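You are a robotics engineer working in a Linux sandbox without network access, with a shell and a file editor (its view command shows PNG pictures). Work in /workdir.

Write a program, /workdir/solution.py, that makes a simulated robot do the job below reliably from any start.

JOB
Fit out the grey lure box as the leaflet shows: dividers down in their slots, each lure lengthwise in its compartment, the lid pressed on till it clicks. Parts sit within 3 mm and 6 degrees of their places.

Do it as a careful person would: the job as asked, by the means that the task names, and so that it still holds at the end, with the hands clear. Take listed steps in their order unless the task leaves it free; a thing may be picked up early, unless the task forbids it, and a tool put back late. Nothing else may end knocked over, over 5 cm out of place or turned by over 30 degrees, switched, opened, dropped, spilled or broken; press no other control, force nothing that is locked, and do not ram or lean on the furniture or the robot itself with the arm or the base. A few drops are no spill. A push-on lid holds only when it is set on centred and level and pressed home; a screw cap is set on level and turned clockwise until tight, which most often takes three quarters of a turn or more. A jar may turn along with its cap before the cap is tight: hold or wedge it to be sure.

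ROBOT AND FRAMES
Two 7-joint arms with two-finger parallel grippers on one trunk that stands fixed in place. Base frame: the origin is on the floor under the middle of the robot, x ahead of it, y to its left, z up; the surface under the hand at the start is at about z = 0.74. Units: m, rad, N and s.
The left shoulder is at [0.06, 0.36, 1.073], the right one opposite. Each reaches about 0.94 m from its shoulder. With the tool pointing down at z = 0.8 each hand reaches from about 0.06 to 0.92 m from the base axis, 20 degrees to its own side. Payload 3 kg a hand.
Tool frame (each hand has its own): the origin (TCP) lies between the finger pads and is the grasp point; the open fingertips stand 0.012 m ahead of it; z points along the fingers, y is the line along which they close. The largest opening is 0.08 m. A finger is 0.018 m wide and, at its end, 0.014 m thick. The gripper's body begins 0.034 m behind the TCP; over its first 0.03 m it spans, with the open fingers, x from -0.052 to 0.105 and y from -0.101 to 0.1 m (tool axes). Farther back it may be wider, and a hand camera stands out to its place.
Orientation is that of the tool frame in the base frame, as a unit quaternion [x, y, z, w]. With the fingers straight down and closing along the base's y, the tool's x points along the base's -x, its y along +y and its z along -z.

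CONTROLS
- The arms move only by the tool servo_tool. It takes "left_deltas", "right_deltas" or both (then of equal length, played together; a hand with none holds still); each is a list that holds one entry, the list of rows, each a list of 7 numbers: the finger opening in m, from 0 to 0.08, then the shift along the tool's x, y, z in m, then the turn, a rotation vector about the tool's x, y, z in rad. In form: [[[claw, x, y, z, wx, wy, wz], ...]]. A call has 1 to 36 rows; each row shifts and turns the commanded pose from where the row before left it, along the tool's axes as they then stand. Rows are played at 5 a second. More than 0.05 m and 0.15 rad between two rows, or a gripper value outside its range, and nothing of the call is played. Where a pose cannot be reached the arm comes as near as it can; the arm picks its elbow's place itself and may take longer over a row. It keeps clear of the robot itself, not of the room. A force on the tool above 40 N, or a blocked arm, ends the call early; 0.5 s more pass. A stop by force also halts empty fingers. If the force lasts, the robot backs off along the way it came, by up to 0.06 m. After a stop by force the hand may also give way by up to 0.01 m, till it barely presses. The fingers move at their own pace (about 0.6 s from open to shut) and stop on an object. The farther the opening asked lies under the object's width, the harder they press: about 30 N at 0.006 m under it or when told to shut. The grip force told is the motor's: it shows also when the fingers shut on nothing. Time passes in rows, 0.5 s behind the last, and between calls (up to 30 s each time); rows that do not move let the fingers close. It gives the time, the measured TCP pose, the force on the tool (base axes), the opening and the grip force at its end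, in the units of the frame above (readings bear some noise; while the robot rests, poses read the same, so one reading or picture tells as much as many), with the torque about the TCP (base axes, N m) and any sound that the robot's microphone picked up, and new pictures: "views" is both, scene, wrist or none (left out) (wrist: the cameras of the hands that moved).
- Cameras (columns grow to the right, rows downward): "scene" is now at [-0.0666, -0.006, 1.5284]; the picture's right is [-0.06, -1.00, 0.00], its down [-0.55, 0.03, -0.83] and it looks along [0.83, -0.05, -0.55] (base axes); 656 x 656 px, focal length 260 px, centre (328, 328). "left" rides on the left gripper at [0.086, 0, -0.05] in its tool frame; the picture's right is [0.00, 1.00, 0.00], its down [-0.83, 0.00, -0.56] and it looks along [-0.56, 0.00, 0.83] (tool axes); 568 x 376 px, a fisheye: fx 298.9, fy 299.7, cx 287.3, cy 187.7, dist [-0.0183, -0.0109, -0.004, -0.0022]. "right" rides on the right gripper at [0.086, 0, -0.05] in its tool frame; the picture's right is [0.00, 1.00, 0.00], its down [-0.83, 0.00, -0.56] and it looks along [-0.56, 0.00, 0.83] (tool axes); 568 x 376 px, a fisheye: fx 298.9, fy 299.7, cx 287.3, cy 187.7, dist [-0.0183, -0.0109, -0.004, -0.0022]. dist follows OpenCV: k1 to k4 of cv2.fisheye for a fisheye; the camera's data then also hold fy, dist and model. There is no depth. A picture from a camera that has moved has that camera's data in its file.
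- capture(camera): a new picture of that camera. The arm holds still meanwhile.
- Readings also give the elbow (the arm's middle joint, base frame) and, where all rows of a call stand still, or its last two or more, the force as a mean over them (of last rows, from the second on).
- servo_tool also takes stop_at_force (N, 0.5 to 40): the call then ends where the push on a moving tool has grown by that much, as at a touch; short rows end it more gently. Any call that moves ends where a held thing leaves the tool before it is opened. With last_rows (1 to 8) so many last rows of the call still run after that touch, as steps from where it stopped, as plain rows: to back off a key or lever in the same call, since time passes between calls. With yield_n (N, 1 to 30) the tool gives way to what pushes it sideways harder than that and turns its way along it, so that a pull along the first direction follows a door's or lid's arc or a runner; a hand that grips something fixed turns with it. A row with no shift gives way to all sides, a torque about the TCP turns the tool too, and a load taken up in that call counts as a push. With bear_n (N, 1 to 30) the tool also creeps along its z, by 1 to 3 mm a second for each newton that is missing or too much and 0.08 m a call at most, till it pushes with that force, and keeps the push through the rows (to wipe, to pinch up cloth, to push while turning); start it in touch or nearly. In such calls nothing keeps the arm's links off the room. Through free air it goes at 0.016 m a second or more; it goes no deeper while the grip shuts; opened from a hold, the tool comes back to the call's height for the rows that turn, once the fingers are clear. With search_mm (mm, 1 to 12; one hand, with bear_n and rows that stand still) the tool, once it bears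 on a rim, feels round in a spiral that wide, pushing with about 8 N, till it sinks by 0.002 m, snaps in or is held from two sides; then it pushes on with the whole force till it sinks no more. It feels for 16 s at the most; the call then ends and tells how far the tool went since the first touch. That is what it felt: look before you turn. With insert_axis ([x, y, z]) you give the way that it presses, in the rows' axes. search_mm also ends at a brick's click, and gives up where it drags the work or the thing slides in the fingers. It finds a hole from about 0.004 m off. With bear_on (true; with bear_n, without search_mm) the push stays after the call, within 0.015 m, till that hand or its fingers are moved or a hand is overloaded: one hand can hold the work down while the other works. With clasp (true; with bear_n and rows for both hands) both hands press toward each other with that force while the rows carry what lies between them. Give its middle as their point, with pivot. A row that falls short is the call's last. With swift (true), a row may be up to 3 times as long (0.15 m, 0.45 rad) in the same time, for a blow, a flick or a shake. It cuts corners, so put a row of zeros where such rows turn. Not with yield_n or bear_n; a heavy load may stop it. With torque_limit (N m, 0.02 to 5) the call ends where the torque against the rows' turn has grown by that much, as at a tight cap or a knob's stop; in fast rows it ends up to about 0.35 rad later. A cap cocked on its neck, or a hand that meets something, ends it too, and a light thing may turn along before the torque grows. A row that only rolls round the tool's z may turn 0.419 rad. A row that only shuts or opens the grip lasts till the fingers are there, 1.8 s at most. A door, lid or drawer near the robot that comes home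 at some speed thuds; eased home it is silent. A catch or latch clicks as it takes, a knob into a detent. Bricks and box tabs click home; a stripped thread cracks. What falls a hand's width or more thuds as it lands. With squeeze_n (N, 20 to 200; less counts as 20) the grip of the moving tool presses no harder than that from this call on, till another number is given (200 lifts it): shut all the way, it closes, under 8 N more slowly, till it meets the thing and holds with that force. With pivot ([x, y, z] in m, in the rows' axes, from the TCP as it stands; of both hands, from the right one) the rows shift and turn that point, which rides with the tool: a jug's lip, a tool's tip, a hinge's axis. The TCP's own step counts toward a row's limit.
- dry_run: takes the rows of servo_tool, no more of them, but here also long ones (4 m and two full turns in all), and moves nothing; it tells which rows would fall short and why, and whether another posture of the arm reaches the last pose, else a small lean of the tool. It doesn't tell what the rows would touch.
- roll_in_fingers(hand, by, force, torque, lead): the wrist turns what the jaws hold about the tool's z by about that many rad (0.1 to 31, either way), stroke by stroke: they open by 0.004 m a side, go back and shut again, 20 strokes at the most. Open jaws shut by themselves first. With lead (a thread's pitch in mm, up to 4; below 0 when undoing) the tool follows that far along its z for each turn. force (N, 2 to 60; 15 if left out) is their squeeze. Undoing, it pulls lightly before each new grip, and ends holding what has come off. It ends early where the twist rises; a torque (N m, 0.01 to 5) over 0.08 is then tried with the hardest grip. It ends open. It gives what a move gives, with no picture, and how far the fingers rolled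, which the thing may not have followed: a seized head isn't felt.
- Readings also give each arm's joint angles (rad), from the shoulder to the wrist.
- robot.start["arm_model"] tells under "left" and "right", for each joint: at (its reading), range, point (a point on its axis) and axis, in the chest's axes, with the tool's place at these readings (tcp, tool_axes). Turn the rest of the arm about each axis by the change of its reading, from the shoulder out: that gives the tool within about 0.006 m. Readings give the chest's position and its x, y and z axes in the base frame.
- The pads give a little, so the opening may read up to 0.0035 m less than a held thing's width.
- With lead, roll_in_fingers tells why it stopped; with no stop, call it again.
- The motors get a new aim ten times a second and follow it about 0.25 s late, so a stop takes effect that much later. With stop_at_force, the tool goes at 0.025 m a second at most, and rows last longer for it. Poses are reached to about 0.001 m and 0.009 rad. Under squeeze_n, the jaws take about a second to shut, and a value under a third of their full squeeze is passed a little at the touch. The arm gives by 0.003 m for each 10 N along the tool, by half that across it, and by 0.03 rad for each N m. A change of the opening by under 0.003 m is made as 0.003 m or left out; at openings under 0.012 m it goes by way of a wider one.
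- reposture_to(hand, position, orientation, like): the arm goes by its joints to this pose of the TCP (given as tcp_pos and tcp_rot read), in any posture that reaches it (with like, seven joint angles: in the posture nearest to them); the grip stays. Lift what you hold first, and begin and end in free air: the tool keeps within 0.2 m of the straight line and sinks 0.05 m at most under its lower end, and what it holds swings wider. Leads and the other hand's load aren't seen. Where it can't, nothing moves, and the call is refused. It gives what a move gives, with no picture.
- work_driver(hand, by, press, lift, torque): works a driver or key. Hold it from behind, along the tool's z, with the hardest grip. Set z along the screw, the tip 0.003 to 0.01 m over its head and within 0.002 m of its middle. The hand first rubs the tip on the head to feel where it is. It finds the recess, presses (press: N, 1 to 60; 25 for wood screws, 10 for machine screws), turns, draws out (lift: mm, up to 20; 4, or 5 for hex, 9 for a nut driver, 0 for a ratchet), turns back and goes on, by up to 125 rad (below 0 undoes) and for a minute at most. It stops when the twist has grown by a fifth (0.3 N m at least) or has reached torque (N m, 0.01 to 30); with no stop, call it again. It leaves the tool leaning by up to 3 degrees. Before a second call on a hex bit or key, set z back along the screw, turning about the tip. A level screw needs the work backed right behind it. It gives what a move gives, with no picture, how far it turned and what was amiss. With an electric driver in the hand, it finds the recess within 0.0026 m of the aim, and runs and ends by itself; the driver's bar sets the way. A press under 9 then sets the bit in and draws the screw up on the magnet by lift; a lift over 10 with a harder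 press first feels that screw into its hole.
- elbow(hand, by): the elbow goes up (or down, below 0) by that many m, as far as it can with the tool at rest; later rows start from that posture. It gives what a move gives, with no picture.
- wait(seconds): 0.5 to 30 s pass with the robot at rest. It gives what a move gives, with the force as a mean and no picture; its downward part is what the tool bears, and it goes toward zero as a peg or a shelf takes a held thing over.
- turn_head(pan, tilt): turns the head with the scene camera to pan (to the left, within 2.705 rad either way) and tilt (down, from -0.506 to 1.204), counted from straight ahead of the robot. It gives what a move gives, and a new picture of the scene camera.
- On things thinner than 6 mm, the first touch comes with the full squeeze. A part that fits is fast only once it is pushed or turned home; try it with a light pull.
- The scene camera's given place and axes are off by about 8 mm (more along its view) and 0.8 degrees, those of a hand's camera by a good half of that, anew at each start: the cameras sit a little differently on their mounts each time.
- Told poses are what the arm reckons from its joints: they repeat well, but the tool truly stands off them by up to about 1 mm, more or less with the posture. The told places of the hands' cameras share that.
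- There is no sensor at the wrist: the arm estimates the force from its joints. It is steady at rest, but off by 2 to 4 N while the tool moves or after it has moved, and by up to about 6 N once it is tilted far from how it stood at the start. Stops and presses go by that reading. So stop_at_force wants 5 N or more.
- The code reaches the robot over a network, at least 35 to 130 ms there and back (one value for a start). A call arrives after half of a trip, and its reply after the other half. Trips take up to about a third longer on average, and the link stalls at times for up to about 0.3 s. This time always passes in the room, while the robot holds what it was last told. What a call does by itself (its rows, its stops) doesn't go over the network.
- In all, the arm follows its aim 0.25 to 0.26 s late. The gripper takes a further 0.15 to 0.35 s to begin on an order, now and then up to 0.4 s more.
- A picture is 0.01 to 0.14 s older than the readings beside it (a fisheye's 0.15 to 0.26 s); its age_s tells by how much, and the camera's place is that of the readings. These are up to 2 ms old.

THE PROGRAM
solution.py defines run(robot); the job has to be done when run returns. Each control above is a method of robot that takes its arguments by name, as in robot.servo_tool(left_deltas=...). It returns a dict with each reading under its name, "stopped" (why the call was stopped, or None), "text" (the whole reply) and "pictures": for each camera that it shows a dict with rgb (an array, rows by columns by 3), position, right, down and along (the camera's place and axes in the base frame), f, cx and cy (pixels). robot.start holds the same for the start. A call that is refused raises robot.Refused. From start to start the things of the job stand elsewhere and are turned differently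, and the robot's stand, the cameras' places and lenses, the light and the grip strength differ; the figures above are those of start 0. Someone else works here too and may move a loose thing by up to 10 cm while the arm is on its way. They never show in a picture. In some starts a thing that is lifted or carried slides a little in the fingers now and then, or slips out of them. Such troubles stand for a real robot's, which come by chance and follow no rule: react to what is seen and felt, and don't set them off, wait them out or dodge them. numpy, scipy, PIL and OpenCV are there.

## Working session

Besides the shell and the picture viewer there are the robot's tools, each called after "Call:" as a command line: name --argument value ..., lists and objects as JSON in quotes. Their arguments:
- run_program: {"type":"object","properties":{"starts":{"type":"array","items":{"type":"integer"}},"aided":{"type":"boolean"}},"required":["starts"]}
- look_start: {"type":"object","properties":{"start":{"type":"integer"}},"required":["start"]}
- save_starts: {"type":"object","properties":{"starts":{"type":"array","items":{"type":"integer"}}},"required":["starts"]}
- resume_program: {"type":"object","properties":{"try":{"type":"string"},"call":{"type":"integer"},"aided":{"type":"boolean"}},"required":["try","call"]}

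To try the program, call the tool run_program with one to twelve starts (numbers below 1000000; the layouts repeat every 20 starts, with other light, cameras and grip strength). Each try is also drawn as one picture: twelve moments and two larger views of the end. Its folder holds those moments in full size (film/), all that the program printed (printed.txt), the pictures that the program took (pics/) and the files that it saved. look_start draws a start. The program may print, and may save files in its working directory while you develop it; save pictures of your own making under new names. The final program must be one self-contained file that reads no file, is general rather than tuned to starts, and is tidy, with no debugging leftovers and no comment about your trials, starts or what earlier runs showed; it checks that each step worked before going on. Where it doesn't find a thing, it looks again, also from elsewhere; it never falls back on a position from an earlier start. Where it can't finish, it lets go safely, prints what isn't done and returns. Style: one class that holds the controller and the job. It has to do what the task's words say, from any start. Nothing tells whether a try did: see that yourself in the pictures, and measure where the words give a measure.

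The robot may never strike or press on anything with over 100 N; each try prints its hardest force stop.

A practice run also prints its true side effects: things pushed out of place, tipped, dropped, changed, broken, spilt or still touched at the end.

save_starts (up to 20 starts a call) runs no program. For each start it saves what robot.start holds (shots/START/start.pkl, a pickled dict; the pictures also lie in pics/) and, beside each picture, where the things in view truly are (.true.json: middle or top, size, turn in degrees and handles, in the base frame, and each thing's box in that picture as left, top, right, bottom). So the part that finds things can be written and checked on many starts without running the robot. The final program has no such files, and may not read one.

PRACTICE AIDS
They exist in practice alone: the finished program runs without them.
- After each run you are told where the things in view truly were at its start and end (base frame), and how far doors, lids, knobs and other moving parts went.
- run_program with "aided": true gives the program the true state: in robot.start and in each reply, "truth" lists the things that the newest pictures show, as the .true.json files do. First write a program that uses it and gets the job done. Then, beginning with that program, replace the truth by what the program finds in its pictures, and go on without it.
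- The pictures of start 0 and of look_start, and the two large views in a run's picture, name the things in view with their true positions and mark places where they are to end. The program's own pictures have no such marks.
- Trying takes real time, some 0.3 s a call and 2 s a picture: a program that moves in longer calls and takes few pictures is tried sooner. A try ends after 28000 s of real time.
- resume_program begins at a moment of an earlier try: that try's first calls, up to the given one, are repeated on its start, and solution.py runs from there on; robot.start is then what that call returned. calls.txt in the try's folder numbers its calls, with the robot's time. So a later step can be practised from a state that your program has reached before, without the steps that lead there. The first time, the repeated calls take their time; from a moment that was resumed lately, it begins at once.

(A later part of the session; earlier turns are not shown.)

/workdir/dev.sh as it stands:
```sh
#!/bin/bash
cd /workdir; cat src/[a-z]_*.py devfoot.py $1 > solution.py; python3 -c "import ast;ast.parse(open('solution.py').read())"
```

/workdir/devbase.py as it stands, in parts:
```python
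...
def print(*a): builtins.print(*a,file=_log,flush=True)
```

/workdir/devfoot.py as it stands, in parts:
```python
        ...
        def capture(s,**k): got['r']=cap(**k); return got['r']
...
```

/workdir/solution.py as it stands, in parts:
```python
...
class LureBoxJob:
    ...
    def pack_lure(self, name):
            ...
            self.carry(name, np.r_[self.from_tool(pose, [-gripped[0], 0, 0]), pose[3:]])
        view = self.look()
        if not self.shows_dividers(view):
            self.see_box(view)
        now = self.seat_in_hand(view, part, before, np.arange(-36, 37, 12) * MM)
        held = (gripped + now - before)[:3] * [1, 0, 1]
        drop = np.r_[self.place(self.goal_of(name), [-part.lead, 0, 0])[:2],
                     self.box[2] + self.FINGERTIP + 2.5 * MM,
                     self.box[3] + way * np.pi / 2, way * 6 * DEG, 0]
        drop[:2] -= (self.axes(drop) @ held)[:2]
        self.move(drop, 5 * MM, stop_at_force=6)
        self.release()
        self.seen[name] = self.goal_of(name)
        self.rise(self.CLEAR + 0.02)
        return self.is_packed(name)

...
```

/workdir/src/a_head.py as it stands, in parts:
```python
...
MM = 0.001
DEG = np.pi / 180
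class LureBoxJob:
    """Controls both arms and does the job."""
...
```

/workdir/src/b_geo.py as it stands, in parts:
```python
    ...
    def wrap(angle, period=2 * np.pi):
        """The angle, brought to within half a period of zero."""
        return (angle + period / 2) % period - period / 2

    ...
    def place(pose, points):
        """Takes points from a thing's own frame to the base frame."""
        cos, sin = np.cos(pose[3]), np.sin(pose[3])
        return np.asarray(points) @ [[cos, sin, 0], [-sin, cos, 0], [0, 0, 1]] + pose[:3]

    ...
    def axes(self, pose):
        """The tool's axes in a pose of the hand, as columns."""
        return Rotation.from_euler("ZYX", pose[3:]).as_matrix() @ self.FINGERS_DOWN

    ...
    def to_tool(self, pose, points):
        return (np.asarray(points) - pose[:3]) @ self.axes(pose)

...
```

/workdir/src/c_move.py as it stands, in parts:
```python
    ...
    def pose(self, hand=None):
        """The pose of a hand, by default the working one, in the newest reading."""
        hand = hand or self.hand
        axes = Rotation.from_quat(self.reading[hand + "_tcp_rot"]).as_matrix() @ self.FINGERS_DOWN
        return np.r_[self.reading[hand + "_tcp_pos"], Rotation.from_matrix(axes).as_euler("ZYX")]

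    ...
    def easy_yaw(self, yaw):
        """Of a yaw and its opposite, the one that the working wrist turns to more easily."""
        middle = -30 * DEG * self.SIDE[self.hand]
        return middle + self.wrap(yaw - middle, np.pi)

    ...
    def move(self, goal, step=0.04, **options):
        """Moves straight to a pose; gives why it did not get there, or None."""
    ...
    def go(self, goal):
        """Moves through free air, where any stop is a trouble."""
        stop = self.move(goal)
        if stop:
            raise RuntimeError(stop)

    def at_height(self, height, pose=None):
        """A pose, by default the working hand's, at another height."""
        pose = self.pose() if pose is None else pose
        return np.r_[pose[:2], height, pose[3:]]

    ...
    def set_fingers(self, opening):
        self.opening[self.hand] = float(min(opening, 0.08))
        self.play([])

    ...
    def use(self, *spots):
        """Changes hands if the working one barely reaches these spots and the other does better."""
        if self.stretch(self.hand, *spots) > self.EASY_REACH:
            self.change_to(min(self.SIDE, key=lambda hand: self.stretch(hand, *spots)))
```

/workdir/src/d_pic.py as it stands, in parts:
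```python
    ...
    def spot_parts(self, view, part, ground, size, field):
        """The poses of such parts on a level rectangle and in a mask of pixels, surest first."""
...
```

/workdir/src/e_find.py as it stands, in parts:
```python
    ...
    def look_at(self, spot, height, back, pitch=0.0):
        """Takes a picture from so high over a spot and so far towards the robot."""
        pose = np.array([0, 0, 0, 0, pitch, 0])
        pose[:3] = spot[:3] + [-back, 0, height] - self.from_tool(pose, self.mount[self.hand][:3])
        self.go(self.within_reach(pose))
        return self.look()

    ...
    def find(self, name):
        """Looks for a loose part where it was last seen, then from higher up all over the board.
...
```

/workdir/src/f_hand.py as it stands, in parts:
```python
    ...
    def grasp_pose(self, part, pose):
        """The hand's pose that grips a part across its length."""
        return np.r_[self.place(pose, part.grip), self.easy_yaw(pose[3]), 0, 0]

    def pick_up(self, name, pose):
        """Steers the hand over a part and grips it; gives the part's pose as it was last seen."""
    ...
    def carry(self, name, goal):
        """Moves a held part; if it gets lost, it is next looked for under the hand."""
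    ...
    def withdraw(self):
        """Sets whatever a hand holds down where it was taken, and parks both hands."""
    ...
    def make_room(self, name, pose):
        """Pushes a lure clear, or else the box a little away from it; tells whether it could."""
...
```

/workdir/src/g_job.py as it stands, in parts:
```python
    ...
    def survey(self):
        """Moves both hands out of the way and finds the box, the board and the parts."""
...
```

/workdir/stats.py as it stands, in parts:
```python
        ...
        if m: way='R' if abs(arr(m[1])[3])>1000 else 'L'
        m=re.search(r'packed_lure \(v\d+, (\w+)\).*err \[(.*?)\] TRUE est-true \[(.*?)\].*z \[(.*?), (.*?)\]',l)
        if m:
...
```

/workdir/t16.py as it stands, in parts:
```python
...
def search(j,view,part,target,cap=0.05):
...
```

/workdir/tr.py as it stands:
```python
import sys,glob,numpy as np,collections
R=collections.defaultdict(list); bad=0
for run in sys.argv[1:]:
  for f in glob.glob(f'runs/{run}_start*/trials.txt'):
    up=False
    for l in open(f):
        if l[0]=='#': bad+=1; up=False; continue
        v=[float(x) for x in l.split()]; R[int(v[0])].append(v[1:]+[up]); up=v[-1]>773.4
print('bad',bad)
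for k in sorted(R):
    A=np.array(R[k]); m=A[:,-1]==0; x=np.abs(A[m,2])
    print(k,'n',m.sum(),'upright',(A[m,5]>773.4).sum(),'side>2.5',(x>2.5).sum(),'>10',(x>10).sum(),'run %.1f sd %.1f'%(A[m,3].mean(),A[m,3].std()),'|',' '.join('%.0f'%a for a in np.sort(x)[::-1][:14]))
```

Call:
run_program --starts '[6,7,3]' --aided true

```text
start 6: the program ran to its end; ended at 721 s after 627 calls; force stops 0; side effects: none; picture: runs/075_start6/film.png
truly, at the start (base frame, m): orange divider middle [0.408, -0.165, 0.771], turned -90.0 degrees; orange divider middle [0.408, -0.207, 0.771], turned -90.0 degrees; orange divider middle [0.408, -0.249, 0.771], turned -90.0 degrees; orange divider middle [0.408, -0.291, 0.771], turned -90.0 degrees; green minnow lure middle [0.53, -0.195, 0.762], turned -76.0 degrees; blue minnow lure middle [0.605, 0.06, 0.762], turned -76.0 degrees; pink popper lure middle [0.475, -0.195, 0.763], turned -88.0 degrees; purple pencil lure middle [0.605, -0.07, 0.762], turned -76.0 degrees; red crankbait lure middle [0.475, -0.305, 0.763], turned -81.0 degrees; yellow crankbait lure middle [0.625, 0.17, 0.763], turned -81.0 degrees; black crankbait lure middle [0.585, -0.195, 0.763], turned -81.0 degrees; clear lid middle [0.48, 0.252, 0.767], turned -90.0 degrees; lure box leaflet middle [0.795, 0.017, 0.873], turned -88.0 degrees; lure packing board middle [0.52, 0.0, 0.753], turned -90.0 degrees; grey lure box middle [0.475, 0.0, 0.771], turned -90.0 degrees
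truly, at the end (base frame, m): orange divider middle [0.408, -0.165, 0.771], turned -90.0 degrees; orange divider middle [0.408, -0.207, 0.771], turned -90.0 degrees; orange divider middle [0.408, -0.249, 0.771], turned -90.0 degrees; orange divider middle [0.408, -0.291, 0.771], turned -90.0 degrees; green minnow lure middle [0.53, -0.195, 0.762], turned -75.0 degrees; blue minnow lure middle [0.605, 0.06, 0.762], turned -75.0 degrees; pink popper lure middle [0.475, -0.195, 0.763], turned -88.0 degrees; purple pencil lure middle [0.515, 0.209, 0.772], turned 93.0 degrees; red crankbait lure middle [0.475, -0.305, 0.763], turned -81.0 degrees; yellow crankbait lure middle [0.625, 0.17, 0.763], turned -81.0 degrees; black crankbait lure middle [0.585, -0.195, 0.763], turned -81.0 degrees; clear lid middle [0.48, 0.252, 0.767], turned -90.0 degrees

start 7: the program ran to its end; ended at 174 s after 128 calls; force stops 0; side effects: none; picture: runs/075_start7/film.png
truly, at the start (base frame, m): orange divider middle [0.458, -0.065, 0.771], turned -90.0 degrees; orange divider middle [0.458, -0.107, 0.771], turned -90.0 degrees; orange divider middle [0.458, -0.149, 0.771], turned -90.0 degrees; orange divider middle [0.458, -0.191, 0.771], turned -90.0 degrees; green minnow lure middle [0.58, -0.095, 0.762], turned -76.0 degrees; blue minnow lure middle [0.655, 0.16, 0.762], turned -76.0 degrees; pink popper lure middle [0.525, -0.095, 0.763], turned -88.0 degrees; purple pencil lure middle [0.655, 0.03, 0.762], turned -76.0 degrees; red crankbait lure middle [0.525, -0.205, 0.763], turned -81.0 degrees; yellow crankbait lure middle [0.675, 0.27, 0.763], turned -81.0 degrees; black crankbait lure middle [0.635, -0.095, 0.763], turned -81.0 degrees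; clear lid middle [0.53, 0.352, 0.767], turned -90.0 degrees; grey lure box middle [0.525, 0.1, 0.771], turned -90.0 degrees; lure packing board middle [0.57, 0.1, 0.753], turned -90.0 degrees
truly, at the end (base frame, m): orange divider middle [0.458, -0.065, 0.771], turned -90.0 degrees; orange divider middle [0.458, -0.107, 0.771], turned -90.0 degrees; orange divider middle [0.458, -0.149, 0.771], turned -90.0 degrees; orange divider middle [0.458, -0.191, 0.771], turned -90.0 degrees; green minnow lure middle [0.58, -0.095, 0.762], turned -75.0 degrees; blue minnow lure middle [0.655, 0.16, 0.762], turned -75.0 degrees; pink popper lure middle [0.525, -0.095, 0.763], turned -88.0 degrees; purple pencil lure middle [0.566, 0.312, 0.772], turned -93.0 degrees; red crankbait lure middle [0.525, -0.205, 0.763], turned -81.0 degrees; yellow crankbait lure middle [0.675, 0.27, 0.763], turned -81.0 degrees; black crankbait lure middle [0.635, -0.095, 0.763], turned -81.0 degrees; clear lid middle [0.53, 0.352, 0.767], turned -90.0 degrees

start 3: the program ran to its end; ended at 438 s after 371 calls; force stops 0; side effects: none; picture: runs/075_start3/film.png
truly, at the start (base frame, m): orange divider middle [0.508, -0.165, 0.771], turned -90.0 degrees; orange divider middle [0.508, -0.207, 0.771], turned -90.0 degrees; orange divider middle [0.508, -0.249, 0.771], turned -90.0 degrees; orange divider middle [0.508, -0.291, 0.771], turned -90.0 degrees; green minnow lure middle [0.63, -0.195, 0.762], turned -76.0 degrees; blue minnow lure middle [0.705, 0.06, 0.762], turned -76.0 degrees; pink popper lure middle [0.575, -0.195, 0.763], turned -88.0 degrees; purple pencil lure middle [0.705, -0.07, 0.762], turned -76.0 degrees; red crankbait lure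 middle [0.575, -0.305, 0.763], turned -81.0 degrees; yellow crankbait lure middle [0.725, 0.17, 0.763], turned -81.0 degrees; black crankbait lure middle [0.685, -0.195, 0.763], turned -81.0 degrees; clear lid middle [0.58, 0.252, 0.767], turned -90.0 degrees; grey lure box middle [0.575, 0.0, 0.771], turned -90.0 degrees; lure packing board middle [0.62, 0.0, 0.753], turned -90.0 degrees; lure box leaflet middle [0.919, -0.03, 0.873], turned -82.0 degrees
truly, at the end (base frame, m): orange divider middle [0.508, -0.165, 0.771], turned -90.0 degrees; orange divider middle [0.508, -0.207, 0.771], turned -90.0 degrees; orange divider middle [0.508, -0.249, 0.771], turned -90.0 degrees; orange divider middle [0.508, -0.291, 0.771], turned -90.0 degrees; green minnow lure middle [0.63, -0.195, 0.762], turned -75.0 degrees; blue minnow lure middle [0.705, 0.06, 0.762], turned -75.0 degrees; pink popper lure middle [0.575, -0.195, 0.763], turned -88.0 degrees; purple pencil lure middle [0.616, 0.214, 0.773], turned -180.0 degrees; red crankbait lure middle [0.575, -0.305, 0.763], turned -81.0 degrees; yellow crankbait lure middle [0.725, 0.17, 0.763], turned -81.0 degrees; black crankbait lure middle [0.685, -0.195, 0.763], turned -81.0 degrees; clear lid middle [0.58, 0.252, 0.767], turned -90.0 degrees
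```

```bash
cd /workdir; python3 tr.py 075; head -14 runs/075_start6/trials.txt; grep -h '#' runs/075_*/trials.txt | head
```

```text
bad 17
0 n 11 upright 0 side>2.5 3 >10 2 run 8.5 sd 2.0 | 23 18 6 1 1 1 1 0 0 0 0
1 n 13 upright 0 side>2.5 2 >10 1 run -0.9 sd 1.0 | 31 5 1 0 0 0 0 0 0 0 0 0 0
2 n 13 upright 0 side>2.5 0 >10 0 run -7.5 sd 3.6 | 1 1 1 1 0 0 0 0 0 0 0 0 0
3 n 12 upright 0 side>2.5 1 >10 1 run 7.6 sd 7.4 | 15 1 1 1 1 1 1 0 0 0 0 0
4 n 10 upright 1 side>2.5 3 >10 2 run 1.4 sd 7.8 | 52 15 9 1 1 1 0 0 0 0
5 n 8 upright 0 side>2.5 1 >10 1 run 4.5 sd 1.0 | 13 1 1 0 0 0 0 0
0 14 -2 1.2 5.9 90 772.0
1 -2 26 0.2 -0.1 90 772.0
2 26 -1 0.2 -6.1 90 772.0
3 -1 -178 0.1 16.9 90 772.0
4 -178 -179 0.2 3.9 90 772.0
5 -179 56 0.2 3.9 90 772.0
0 56 89 -17.9 11.8 90 773.0
1 89 90 0.2 -1.1 90 773.0
2 90 90 0.2 -8.1 90 773.0
3 90 89 0.1 13.9 90 773.0
4 89 90 1.2 0.9 90 773.0
5 90 -134 13.2 4.9 90 772.0
0 -134 175 0.2 8.9 90 772.0
1 175 -55 0.2 -0.1 90 772.0
# 23 RuntimeError('the fingers met something on their way to the purple')
# 24 RuntimeError('the fingers met something on their way to the purple')
# 25 RuntimeError('the fingers met something on their way to the purple')
# 26 RuntimeError('the fingers met something on their way to the purple')
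# 27 RuntimeError('the fingers met something on their way to the purple')
# 24 RuntimeError('the purple does not show where it was last seen')
# 42 RuntimeError('the purple does not show where it was last seen')
# 46 RuntimeError('the fingers met something on their way to the purple')
# 47 RuntimeError('the fingers met something on their way to the purple')
# 48 RuntimeError('the fingers met something on their way to the purple')
```

```bash
cd /workdir && cat > x10.py <<'EOF'

pickle.dump=lambda *a,**k:None
VARS=[dict(p=6),dict(p=0),dict(p=-6),dict(p=-3),dict(p=0,dz=-28),dict(p=0,dz=-6),dict(p=-6,dz=-6)]
N=150
def run(robot):
    j=LureBoxJob(robot); j.survey(); name='purple'; part=j.parts[name]
    lid=j.find('lid'); lure=j.find(name); j.use(lure,lid)
    across=np.array([-np.sin(lid[3]),np.cos(lid[3]),0]); across*=np.sign(across[0])
    along=np.array([np.cos(lid[3]),np.sin(lid[3]),0]); along*=np.sign(-along[1])
    spot=lid[:3]+across*0.038+along*0.06; floor=0.7635; yaw=j.easy_yaw(lid[3]); bad=0
    out=open('trials.txt','w'); part.opening=30*MM; k=0; fresh=True; up=False
    def true():
        return [t for t in j.robot.capture(camera=j.hand)['truth'] if 'purple' in t['name']][0]
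    for _ in range(N):
        V=VARS[k%len(VARS)]
        try:
            if lure is None:
                j.withdraw(); v=j.look_at(spot,0.2,0.06); t=[t for t in v.truth if 'purple' in t['name']][0]
                lure=j.spot_parts(v,part,np.r_[t['centre'][:2],t['centre'][2]-part.middle,0],(0.15,0.15),v.open)[0]; fresh=True
                if bad>1 and lure[2]<0.766: j.seen[name]=lure; j.make_room(name,lure); lure=j.find(name)
            part.grip[0]=5*MM
            if lure[2]>0.77 and (lure[:3]-lid[:3])@across<0.035:
                o=np.sign(np.array([np.cos(lure[3]),np.sin(lure[3]),0])@along); need=0.052-(lure[:3]-lid[:3])@along
                if need>o*5*MM: part.grip[0]=o*need; fresh=True
            if fresh: lure=j.pick_up(name,lure)
            else:
                g=j.grasp_pose(part,lure); j.move(j.at_height(g[2]+0.03,g)); j.move(g,15*MM,stop_at_force=8); j.set_fingers(0); j.taken_from[j.hand]=j.pose()
                assert j.gap()>0.012
            gap=j.gap(); way=1 if np.cos(lure[3]-j.pose()[3])<0 else -1
            held=j.to_tool(j.pose(),lure[:3])*[1,0,1]
            test=not fresh and not up
            if not test: V=dict(p=0,dz=-24 if up else -30)
            drop=np.r_[spot[:2],floor+j.BOX_DEPTH+j.FINGERTIP+2.5*MM+V.get('dz',0)*MM,yaw,way*V['p']*DEG,0]
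            if up: drop[5]=35*DEG; drop[2]+=0.012
            drop[:2]-=(j.axes(drop)@held)[:2]
            if fresh: j.carry(name,j.at_height(floor+0.07)); j.carry(name,j.at_height(floor+0.07,drop))
            else: j.carry(name,j.at_height(floor+0.045))
            j.move(drop,10*MM); j.set_fingers(j.gap()+12*MM)
            head=yaw+np.pi*(way>0); j.opening[j.hand]=part.opening; j.go(np.r_[spot[:2],floor+0.06,yaw,0,0])
            t=true(); d=np.array(t['centre'])-spot; side=d@across*1000
            rel=np.degrees(j.wrap(np.radians(t['yaw'])-head)); up=t['centre'][2]>0.7725 and abs(abs(rel)-90)<4
            if test:
                print(k%len(VARS),'%.1f %.0f %.1f %.1f'%(gap*1000,rel,side,d[:2]@[np.cos(head),np.sin(head)]*1000),int(up),file=out,flush=True); k+=1
            lure=np.r_[t['centre'],head]; j.seen[name]=lure.copy(); bad=0; fresh=abs(side)>3
            if lure[2]<0.77: lure=None
        except Exception as e:
            print('#',k,repr(e)[:80],file=out,flush=True); lure=None; bad+=1
            if bad>4: break
    j.withdraw()
EOF
./dev.sh x10.py
cat > tr.py <<'EOF'
import sys,glob,numpy as np,collections
R=collections.defaultdict(list); bad=0
for run in sys.argv[1:]:
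  for f in glob.glob(f'runs/{run}_start*/trials.txt'):
    for l in open(f):
        if l[0]=='#': bad+=1; continue
        v=[float(x) for x in l.split()]; R[int(v[0])].append(v[1:])
print('bad',bad)
for k in sorted(R):
    A=np.array(R[k]); x=np.abs(A[:,2])
    print(k,'n',len(A),'gap %.1f-%.1f'%(A[:,0].min(),A[:,0].max()),'upright',int(A[:,4].sum()),'side>2.5',(x>2.5).sum(),'>10',(x>10).sum(),'run %.1f sd %.1f'%(A[:,3].mean(),A[:,3].std()),'|',' '.join('%.0f'%a for a in np.sort(x)[::-1][:14]))
EOF
```

```text
(no output)
```

Call:
run_program --starts '[6,7,3]' --aided true

```text
start 6: the program ran to its end; ended at 1413 s after 1335 calls; force stops 0; side effects: none; picture: runs/076_start6/film.png
truly, at the start (base frame, m): orange divider middle [0.408, -0.165, 0.771], turned -90.0 degrees; orange divider middle [0.408, -0.207, 0.771], turned -90.0 degrees; orange divider middle [0.408, -0.249, 0.771], turned -90.0 degrees; orange divider middle [0.408, -0.291, 0.771], turned -90.0 degrees; green minnow lure middle [0.53, -0.195, 0.762], turned -76.0 degrees; blue minnow lure middle [0.605, 0.06, 0.762], turned -76.0 degrees; pink popper lure middle [0.475, -0.195, 0.763], turned -88.0 degrees; purple pencil lure middle [0.605, -0.07, 0.762], turned -76.0 degrees; red crankbait lure middle [0.475, -0.305, 0.763], turned -81.0 degrees; yellow crankbait lure middle [0.625, 0.17, 0.763], turned -81.0 degrees; black crankbait lure middle [0.585, -0.195, 0.763], turned -81.0 degrees; clear lid middle [0.48, 0.252, 0.767], turned -90.0 degrees; lure box leaflet middle [0.795, 0.017, 0.873], turned -88.0 degrees; lure packing board middle [0.52, 0.0, 0.753], turned -90.0 degrees; grey lure box middle [0.475, 0.0, 0.771], turned -90.0 degrees
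truly, at the end (base frame, m): orange divider middle [0.408, -0.165, 0.771], turned -90.0 degrees; orange divider middle [0.408, -0.207, 0.771], turned -90.0 degrees; orange divider middle [0.408, -0.249, 0.771], turned -90.0 degrees; orange divider middle [0.408, -0.291, 0.771], turned -90.0 degrees; green minnow lure middle [0.53, -0.195, 0.762], turned -75.0 degrees; blue minnow lure middle [0.605, 0.06, 0.762], turned -75.0 degrees; pink popper lure middle [0.475, -0.195, 0.763], turned -88.0 degrees; purple pencil lure middle [0.493, 0.201, 0.772], turned -33.0 degrees; red crankbait lure middle [0.475, -0.305, 0.763], turned -80.0 degrees; yellow crankbait lure middle [0.625, 0.17, 0.763], turned -80.0 degrees; black crankbait lure middle [0.585, -0.195, 0.763], turned -80.0 degrees; clear lid middle [0.482, 0.252, 0.767], turned -90.0 degrees

start 7: the program ran to its end; ended at 772 s after 689 calls; force stops 0; side effects: none; picture: runs/076_start7/film.png
truly, at the start (base frame, m): orange divider middle [0.458, -0.065, 0.771], turned -90.0 degrees; orange divider middle [0.458, -0.107, 0.771], turned -90.0 degrees; orange divider middle [0.458, -0.149, 0.771], turned -90.0 degrees; orange divider middle [0.458, -0.191, 0.771], turned -90.0 degrees; green minnow lure middle [0.58, -0.095, 0.762], turned -76.0 degrees; blue minnow lure middle [0.655, 0.16, 0.762], turned -76.0 degrees; pink popper lure middle [0.525, -0.095, 0.763], turned -88.0 degrees; purple pencil lure middle [0.655, 0.03, 0.762], turned -76.0 degrees; red crankbait lure middle [0.525, -0.205, 0.763], turned -81.0 degrees; yellow crankbait lure middle [0.675, 0.27, 0.763], turned -81.0 degrees; black crankbait lure middle [0.635, -0.095, 0.763], turned -81.0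 degrees; clear lid middle [0.53, 0.352, 0.767], turned -90.0 degrees; grey lure box middle [0.525, 0.1, 0.771], turned -90.0 degrees; lure packing board middle [0.57, 0.1, 0.753], turned -90.0 degrees
truly, at the end (base frame, m): orange divider middle [0.458, -0.065, 0.771], turned -90.0 degrees; orange divider middle [0.458, -0.107, 0.771], turned -90.0 degrees; orange divider middle [0.458, -0.149, 0.771], turned -90.0 degrees; orange divider middle [0.458, -0.191, 0.771], turned -90.0 degrees; green minnow lure middle [0.58, -0.095, 0.762], turned -77.0 degrees; blue minnow lure middle [0.655, 0.16, 0.762], turned -77.0 degrees; pink popper lure middle [0.525, -0.095, 0.763], turned -88.0 degrees; purple pencil lure middle [0.649, 0.289, 0.763], turned 176.0 degrees; red crankbait lure middle [0.525, -0.205, 0.763], turned -81.0 degrees; yellow crankbait lure middle [0.675, 0.27, 0.763], turned -81.0 degrees; black crankbait lure middle [0.635, -0.095, 0.763], turned -81.0 degrees; clear lid middle [0.531, 0.352, 0.767], turned -90.0 degrees

start 3: the program ran to its end; ended at 1621 s after 1427 calls; force stops 1, the hardest at 40 N; side effects: none; picture: runs/076_start3/film.png
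truly, at the start (base frame, m): orange divider middle [0.508, -0.165, 0.771], turned -90.0 degrees; orange divider middle [0.508, -0.207, 0.771], turned -90.0 degrees; orange divider middle [0.508, -0.249, 0.771], turned -90.0 degrees; orange divider middle [0.508, -0.291, 0.771], turned -90.0 degrees; green minnow lure middle [0.63, -0.195, 0.762], turned -76.0 degrees; blue minnow lure middle [0.705, 0.06, 0.762], turned -76.0 degrees; pink popper lure middle [0.575, -0.195, 0.763], turned -88.0 degrees; purple pencil lure middle [0.705, -0.07, 0.762], turned -76.0 degrees; red crankbait lure middle [0.575, -0.305, 0.763], turned -81.0 degrees; yellow crankbait lure middle [0.725, 0.17, 0.763], turned -81.0 degrees; black crankbait lure middle [0.685, -0.195, 0.763], turned -81.0 degrees; clear lid middle [0.58, 0.252, 0.767], turned -90.0 degrees; grey lure box middle [0.575, 0.0, 0.771], turned -90.0 degrees; lure packing board middle [0.62, 0.0, 0.753], turned -90.0 degrees; lure box leaflet middle [0.919, -0.03, 0.873], turned -82.0 degrees
truly, at the end (base frame, m): orange divider middle [0.508, -0.165, 0.771], turned -90.0 degrees; orange divider middle [0.508, -0.207, 0.771], turned -90.0 degrees; orange divider middle [0.508, -0.249, 0.771], turned -90.0 degrees; orange divider middle [0.508, -0.291, 0.771], turned -90.0 degrees; green minnow lure middle [0.63, -0.195, 0.762], turned -75.0 degrees; blue minnow lure middle [0.705, 0.06, 0.762], turned -75.0 degrees; pink popper lure middle [0.575, -0.195, 0.763], turned -88.0 degrees; purple pencil lure middle [0.618, 0.192, 0.772], turned -96.0 degrees; red crankbait lure middle [0.575, -0.305, 0.763], turned -80.0 degrees; yellow crankbait lure middle [0.725, 0.17, 0.763], turned -80.0 degrees; black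 crankbait lure middle [0.685, -0.195, 0.763], turned -80.0 degrees; clear lid middle [0.578, 0.252, 0.767], turned -91.0 degrees
```

```bash
cd /workdir; python3 tr.py 076; grep -h '#' runs/076_*/trials.txt | head -8
```

```text
bad 14
0 n 42 gap 18.2-18.7 upright 2 side>2.5 15 >10 11 run 10.2 sd 2.2 | 62 60 24 23 21 20 20 15 13 12 11 7 6 6
1 n 40 gap 18.4-18.7 upright 0 side>2.5 4 >10 3 run 0.6 sd 2.9 | 76 18 12 3 1 1 1 1 1 1 1 1 1 1
2 n 40 gap 18.4-18.5 upright 0 side>2.5 1 >10 1 run -5.6 sd 3.9 | 15 2 1 1 1 1 1 1 1 1 1 1 1 1
3 n 40 gap 18.4-18.5 upright 0 side>2.5 5 >10 2 run -7.3 sd 2.9 | 25 14 6 4 3 1 1 1 1 1 1 1 1 1
4 n 40 gap 18.4-18.5 upright 0 side>2.5 0 >10 0 run -0.0 sd 0.5 | 1 1 1 1 1 1 1 1 1 1 1 1 1 1
5 n 40 gap 18.4-18.7 upright 0 side>2.5 2 >10 1 run -0.0 sd 1.9 | 25 5 1 1 1 1 1 1 1 1 1 1 1 1
6 n 39 gap 18.4-18.5 upright 1 side>2.5 3 >10 0 run -5.0 sd 3.0 | 7 7 6 1 1 1 1 1 1 1 1 1 1 1
# 8 RuntimeError('the purple left the fingers')
# 18 AssertionError()
# 23 RuntimeError('the purple does not show where it was last seen')
# 23 RuntimeError('the arm fell short')
# 59 RuntimeError('the purple left the fingers')
# 64 RuntimeError('the purple does not show where it was last seen')
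# 85 AssertionError()
# 85 RuntimeError('the purple left the fingers')
```

```bash
cd /workdir && cat > t60.py <<'EOF'
import glob,re,collections,numpy as np,sys
R=collections.defaultdict(list)
for f in sorted(glob.glob('runs/*_start*/log.txt')):
    run=int(f.split('/')[1][:3])
    if not int(sys.argv[1])<=run<=int(sys.argv[2]): continue
    src=open(f.replace('log.txt','solution.py')).read()
    if 'way * 6 * DEG' not in src and len(sys.argv)<4: continue
    seen=set(); cur=None
    for l in open(f):
        m=re.search(r'> pack_lure \((\w+)\)',l)
        if m: cur=m.group(1)
        if '> centre_lure' in l: cur=None
        m=re.search(r'packed_lure \(v\d+, (\w+)\).*err \[(.*?)\]',l)
        if m and m.group(1)==cur and cur not in seen:
            seen.add(cur); R[cur].append([float(x) for x in m.group(2).split()])
for k,v in R.items():
    A=np.array(v); x=np.abs(A[:,0]); print(k,len(A),'side>2.5:',(x>2.5).sum(),'>6:',(x>6).sum(),'along mean %.1f sd %.1f'%(A[:,1].mean(),A[:,1].std()),'yaw sd %.1f'%np.std((A[:,3]+90)%180-90))
EOF
python3 t60.py 0 70
```

```text
purple 63 side>2.5: 4 >6: 1 along mean -0.3 sd 2.2 yaw sd 2.9
blue 65 side>2.5: 7 >6: 1 along mean -3.4 sd 3.1 yaw sd 4.7
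black 61 side>2.5: 15 >6: 5 along mean 2.5 sd 3.8 yaw sd 8.7
green 60 side>2.5: 11 >6: 3 along mean -4.3 sd 3.0 yaw sd 4.8
pink 59 side>2.5: 3 >6: 0 along mean -3.2 sd 2.9 yaw sd 2.7
red 58 side>2.5: 25 >6: 4 along mean -1.5 sd 3.0 yaw sd 8.7
yellow 58 side>2.5: 17 >6: 0 along mean -0.8 sd 3.6 yaw sd 7.5
```

```bash
cd /workdir && python3 - <<'EOF'
s=open('x10.py').read()
a=s.index("    lid=j.find('lid')"); b=s.index("    out=open(")
s=s[:a]+"    lure=j.find(name); across=np.array([1.,0,0]); spot=j.place(j.board,[0.075,-0.07,0]); j.use(lure); floor=0.754; yaw=j.easy_yaw(lure[3]); bad=0\n"+s[b:]
a=s.index("            part.grip[0]=5*MM"); b=s.index("            if fresh: lure=j.pick_up")
s=s[:a]+s[b:]
s=s.replace("t['centre'][2]>0.7725 and abs(abs(rel)-90)<4","abs(abs(rel)-90)<10").replace("            if lure[2]<0.77: lure=None\n","")
s=s.replace("VARS=[dict(p=6),dict(p=0),dict(p=-6),dict(p=-3),dict(p=0,dz=-28),dict(p=0,dz=-6),dict(p=-6,dz=-6)]","VARS=[dict(p=6),dict(p=0),dict(p=-6),dict(p=-3),dict(p=3),dict(p=10),dict(p=-10)]")
open('x11.py','w').write(s)
EOF
./dev.sh x11.py
```

```text
(no output)
```

Call:
run_program --starts '[6,9,5]' --aided true

```text
start 6: the program ran to its end; ended at 1401 s after 1291 calls; force stops 6, the hardest at 41 N; side effects: none; picture: runs/077_start6/film.png
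truly, at the start (base frame, m): orange divider middle [0.408, -0.165, 0.771], turned -90.0 degrees; orange divider middle [0.408, -0.207, 0.771], turned -90.0 degrees; orange divider middle [0.408, -0.249, 0.771], turned -90.0 degrees; orange divider middle [0.408, -0.291, 0.771], turned -90.0 degrees; green minnow lure middle [0.53, -0.195, 0.762], turned -76.0 degrees; blue minnow lure middle [0.605, 0.06, 0.762], turned -76.0 degrees; pink popper lure middle [0.475, -0.195, 0.763], turned -88.0 degrees; purple pencil lure middle [0.605, -0.07, 0.762], turned -76.0 degrees; red crankbait lure middle [0.475, -0.305, 0.763], turned -81.0 degrees; yellow crankbait lure middle [0.625, 0.17, 0.763], turned -81.0 degrees; black crankbait lure middle [0.585, -0.195, 0.763], turned -81.0 degrees; clear lid middle [0.48, 0.252, 0.767], turned -90.0 degrees; lure box leaflet middle [0.795, 0.017, 0.873], turned -88.0 degrees; lure packing board middle [0.52, 0.0, 0.753], turned -90.0 degrees; grey lure box middle [0.475, 0.0, 0.771], turned -90.0 degrees
truly, at the end (base frame, m): orange divider middle [0.408, -0.165, 0.771], turned -90.0 degrees; orange divider middle [0.408, -0.207, 0.771], turned -90.0 degrees; orange divider middle [0.408, -0.249, 0.771], turned -90.0 degrees; orange divider middle [0.408, -0.291, 0.771], turned -90.0 degrees; green minnow lure middle [0.53, -0.195, 0.762], turned -72.0 degrees; blue minnow lure middle [0.605, 0.06, 0.762], turned -72.0 degrees; pink popper lure middle [0.475, -0.195, 0.763], turned -88.0 degrees; purple pencil lure middle [0.595, -0.069, 0.762], turned 93.0 degrees; red crankbait lure middle [0.475, -0.305, 0.763], turned -79.0 degrees; yellow crankbait lure middle [0.625, 0.17, 0.763], turned -79.0 degrees; black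 crankbait lure middle [0.585, -0.195, 0.763], turned -79.0 degrees; clear lid middle [0.48, 0.252, 0.767], turned -90.0 degrees

start 9: the program ran to its end; ended at 2964 s after 1480 calls; force stops 2, the hardest at 40 N; side effects: none; picture: runs/077_start9/film.png
truly, at the start (base frame, m): orange divider middle [0.408, -0.165, 0.771], turned -90.0 degrees; orange divider middle [0.408, -0.207, 0.771], turned -90.0 degrees; orange divider middle [0.408, -0.249, 0.771], turned -90.0 degrees; orange divider middle [0.408, -0.291, 0.771], turned -90.0 degrees; green minnow lure middle [0.53, -0.195, 0.762], turned -75.0 degrees; blue minnow lure middle [0.605, 0.06, 0.762], turned -75.0 degrees; pink popper lure middle [0.475, -0.195, 0.763], turned -88.0 degrees; purple pencil lure middle [0.605, -0.07, 0.762], turned -74.0 degrees; red crankbait lure middle [0.475, -0.305, 0.763], turned -80.0 degrees; yellow crankbait lure middle [0.625, 0.17, 0.763], turned -80.0 degrees; black crankbait lure middle [0.585, -0.195, 0.763], turned -80.0 degrees; clear lid middle [0.455, 0.266, 0.767], turned 58.0 degrees; grey lure box middle [0.475, 0.0, 0.771], turned -90.0 degrees; lure packing board middle [0.52, 0.0, 0.753], turned -90.0 degrees; lure box leaflet middle [0.809, 0.055, 0.873], turned -97.0 degrees
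truly, at the end (base frame, m): orange divider middle [0.408, -0.165, 0.771], turned -90.0 degrees; orange divider middle [0.408, -0.207, 0.771], turned -90.0 degrees; orange divider middle [0.408, -0.249, 0.771], turned -90.0 degrees; orange divider middle [0.408, -0.291, 0.771], turned -90.0 degrees; green minnow lure middle [0.53, -0.195, 0.762], turned -67.0 degrees; blue minnow lure middle [0.605, 0.06, 0.762], turned -67.0 degrees; pink popper lure middle [0.475, -0.195, 0.763], turned -87.0 degrees; purple pencil lure middle [0.6, -0.067, 0.762], turned -149.0 degrees; red crankbait lure middle [0.475, -0.305, 0.763], turned -75.0 degrees; yellow crankbait lure middle [0.625, 0.17, 0.763], turned -75.0 degrees; black crankbait lure middle [0.585, -0.195, 0.763], turned -75.0 degrees; clear lid middle [0.449, 0.299, 0.767], turned 51.0 degrees

start 5: the program ran to its end; ended at 1562 s after 1371 calls; force stops 18, the hardest at 59 N; side effects: none; picture: runs/077_start5/film.png
truly, at the start (base frame, m): orange divider middle [0.408, -0.015, 0.771], turned -90.0 degrees; orange divider middle [0.408, -0.057, 0.771], turned -90.0 degrees; orange divider middle [0.408, -0.099, 0.771], turned -90.0 degrees; orange divider middle [0.408, -0.141, 0.771], turned -90.0 degrees; green minnow lure middle [0.53, -0.045, 0.762], turned -73.0 degrees; blue minnow lure middle [0.605, 0.21, 0.762], turned -73.0 degrees; pink popper lure middle [0.475, -0.045, 0.763], turned -88.0 degrees; purple pencil lure middle [0.605, 0.08, 0.762], turned -73.0 degrees; red crankbait lure middle [0.475, -0.155, 0.763], turned -79.0 degrees; yellow crankbait lure middle [0.625, 0.32, 0.763], turned -79.0 degrees; black crankbait lure middle [0.585, -0.045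, 0.763], turned -79.0 degrees; clear lid middle [0.435, 0.463, 0.767], turned 114.0 degrees; grey lure box middle [0.475, 0.15, 0.771], turned -90.0 degrees; lure packing board middle [0.52, 0.15, 0.753], turned -90.0 degrees; lure box leaflet middle [0.8, 0.119, 0.873], turned -85.0 degrees
truly, at the end (base frame, m): orange divider middle [0.408, -0.015, 0.771], turned -90.0 degrees; orange divider middle [0.408, -0.057, 0.771], turned -90.0 degrees; orange divider middle [0.408, -0.099, 0.771], turned -90.0 degrees; orange divider middle [0.408, -0.141, 0.771], turned -90.0 degrees; green minnow lure middle [0.53, -0.045, 0.762], turned -69.0 degrees; blue minnow lure middle [0.605, 0.21, 0.762], turned -69.0 degrees; pink popper lure middle [0.475, -0.045, 0.763], turned -87.0 degrees; purple pencil lure middle [0.597, 0.077, 0.762], turned -85.0 degrees; red crankbait lure middle [0.475, -0.155, 0.763], turned -76.0 degrees; yellow crankbait lure middle [0.625, 0.32, 0.763], turned -76.0 degrees; black crankbait lure middle [0.585, -0.045, 0.763], turned -76.0 degrees; clear lid middle [0.435, 0.463, 0.767], turned 114.0 degrees; grey lure box middle [0.448, 0.172, 0.771], turned -91.0 degrees
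```

```bash
cd /workdir; python3 tr.py 077; grep -h '#' runs/077_*/trials.txt | head -8
```

```text
bad 32
0 n 49 gap 18.2-18.6 upright 4 side>2.5 3 >10 1 run 1.3 sd 0.6 | 14 9 8 1 1 1 1 1 1 1 1 1 1 1
1 n 48 gap 18.2-18.6 upright 0 side>2.5 1 >10 0 run 0.2 sd 0.5 | 4 2 1 1 1 1 1 1 1 0 0 0 0 0
2 n 48 gap 18.1-18.6 upright 2 side>2.5 0 >10 0 run -2.2 sd 0.7 | 1 1 1 1 1 1 1 1 1 1 1 1 1 1
3 n 48 gap 18.0-18.6 upright 5 side>2.5 3 >10 1 run -1.3 sd 0.7 | 30 6 6 2 2 1 1 1 1 1 1 1 1 1
4 n 48 gap 18.2-18.6 upright 2 side>2.5 2 >10 0 run 0.4 sd 0.6 | 8 7 1 1 1 1 1 1 1 1 1 1 1 1
5 n 48 gap 18.2-18.6 upright 1 side>2.5 1 >10 1 run 2.0 sd 0.7 | 15 2 1 1 1 1 1 1 1 1 1 1 1 1
6 n 47 gap 18.2-18.6 upright 6 side>2.5 1 >10 1 run -3.0 sd 0.6 | 14 2 2 1 1 1 1 1 1 1 1 1 1 1
# 39 RuntimeError('stopped in row 2 (left hand): the held thing left the tool; the co
# 46 RuntimeError('the purple lay too near the leaflet')
# 46 RuntimeError('the purple lay too near the leaflet')
# 64 RuntimeError('the purple lay too near the leaflet')
# 105 RuntimeError('the purple lay too near the leaflet')
# 105 RuntimeError('the purple lay too near the leaflet')
# 105 RuntimeError('the purple lay too near the leaflet')
# 105 RuntimeError('the purple lay too near the leaflet')
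```

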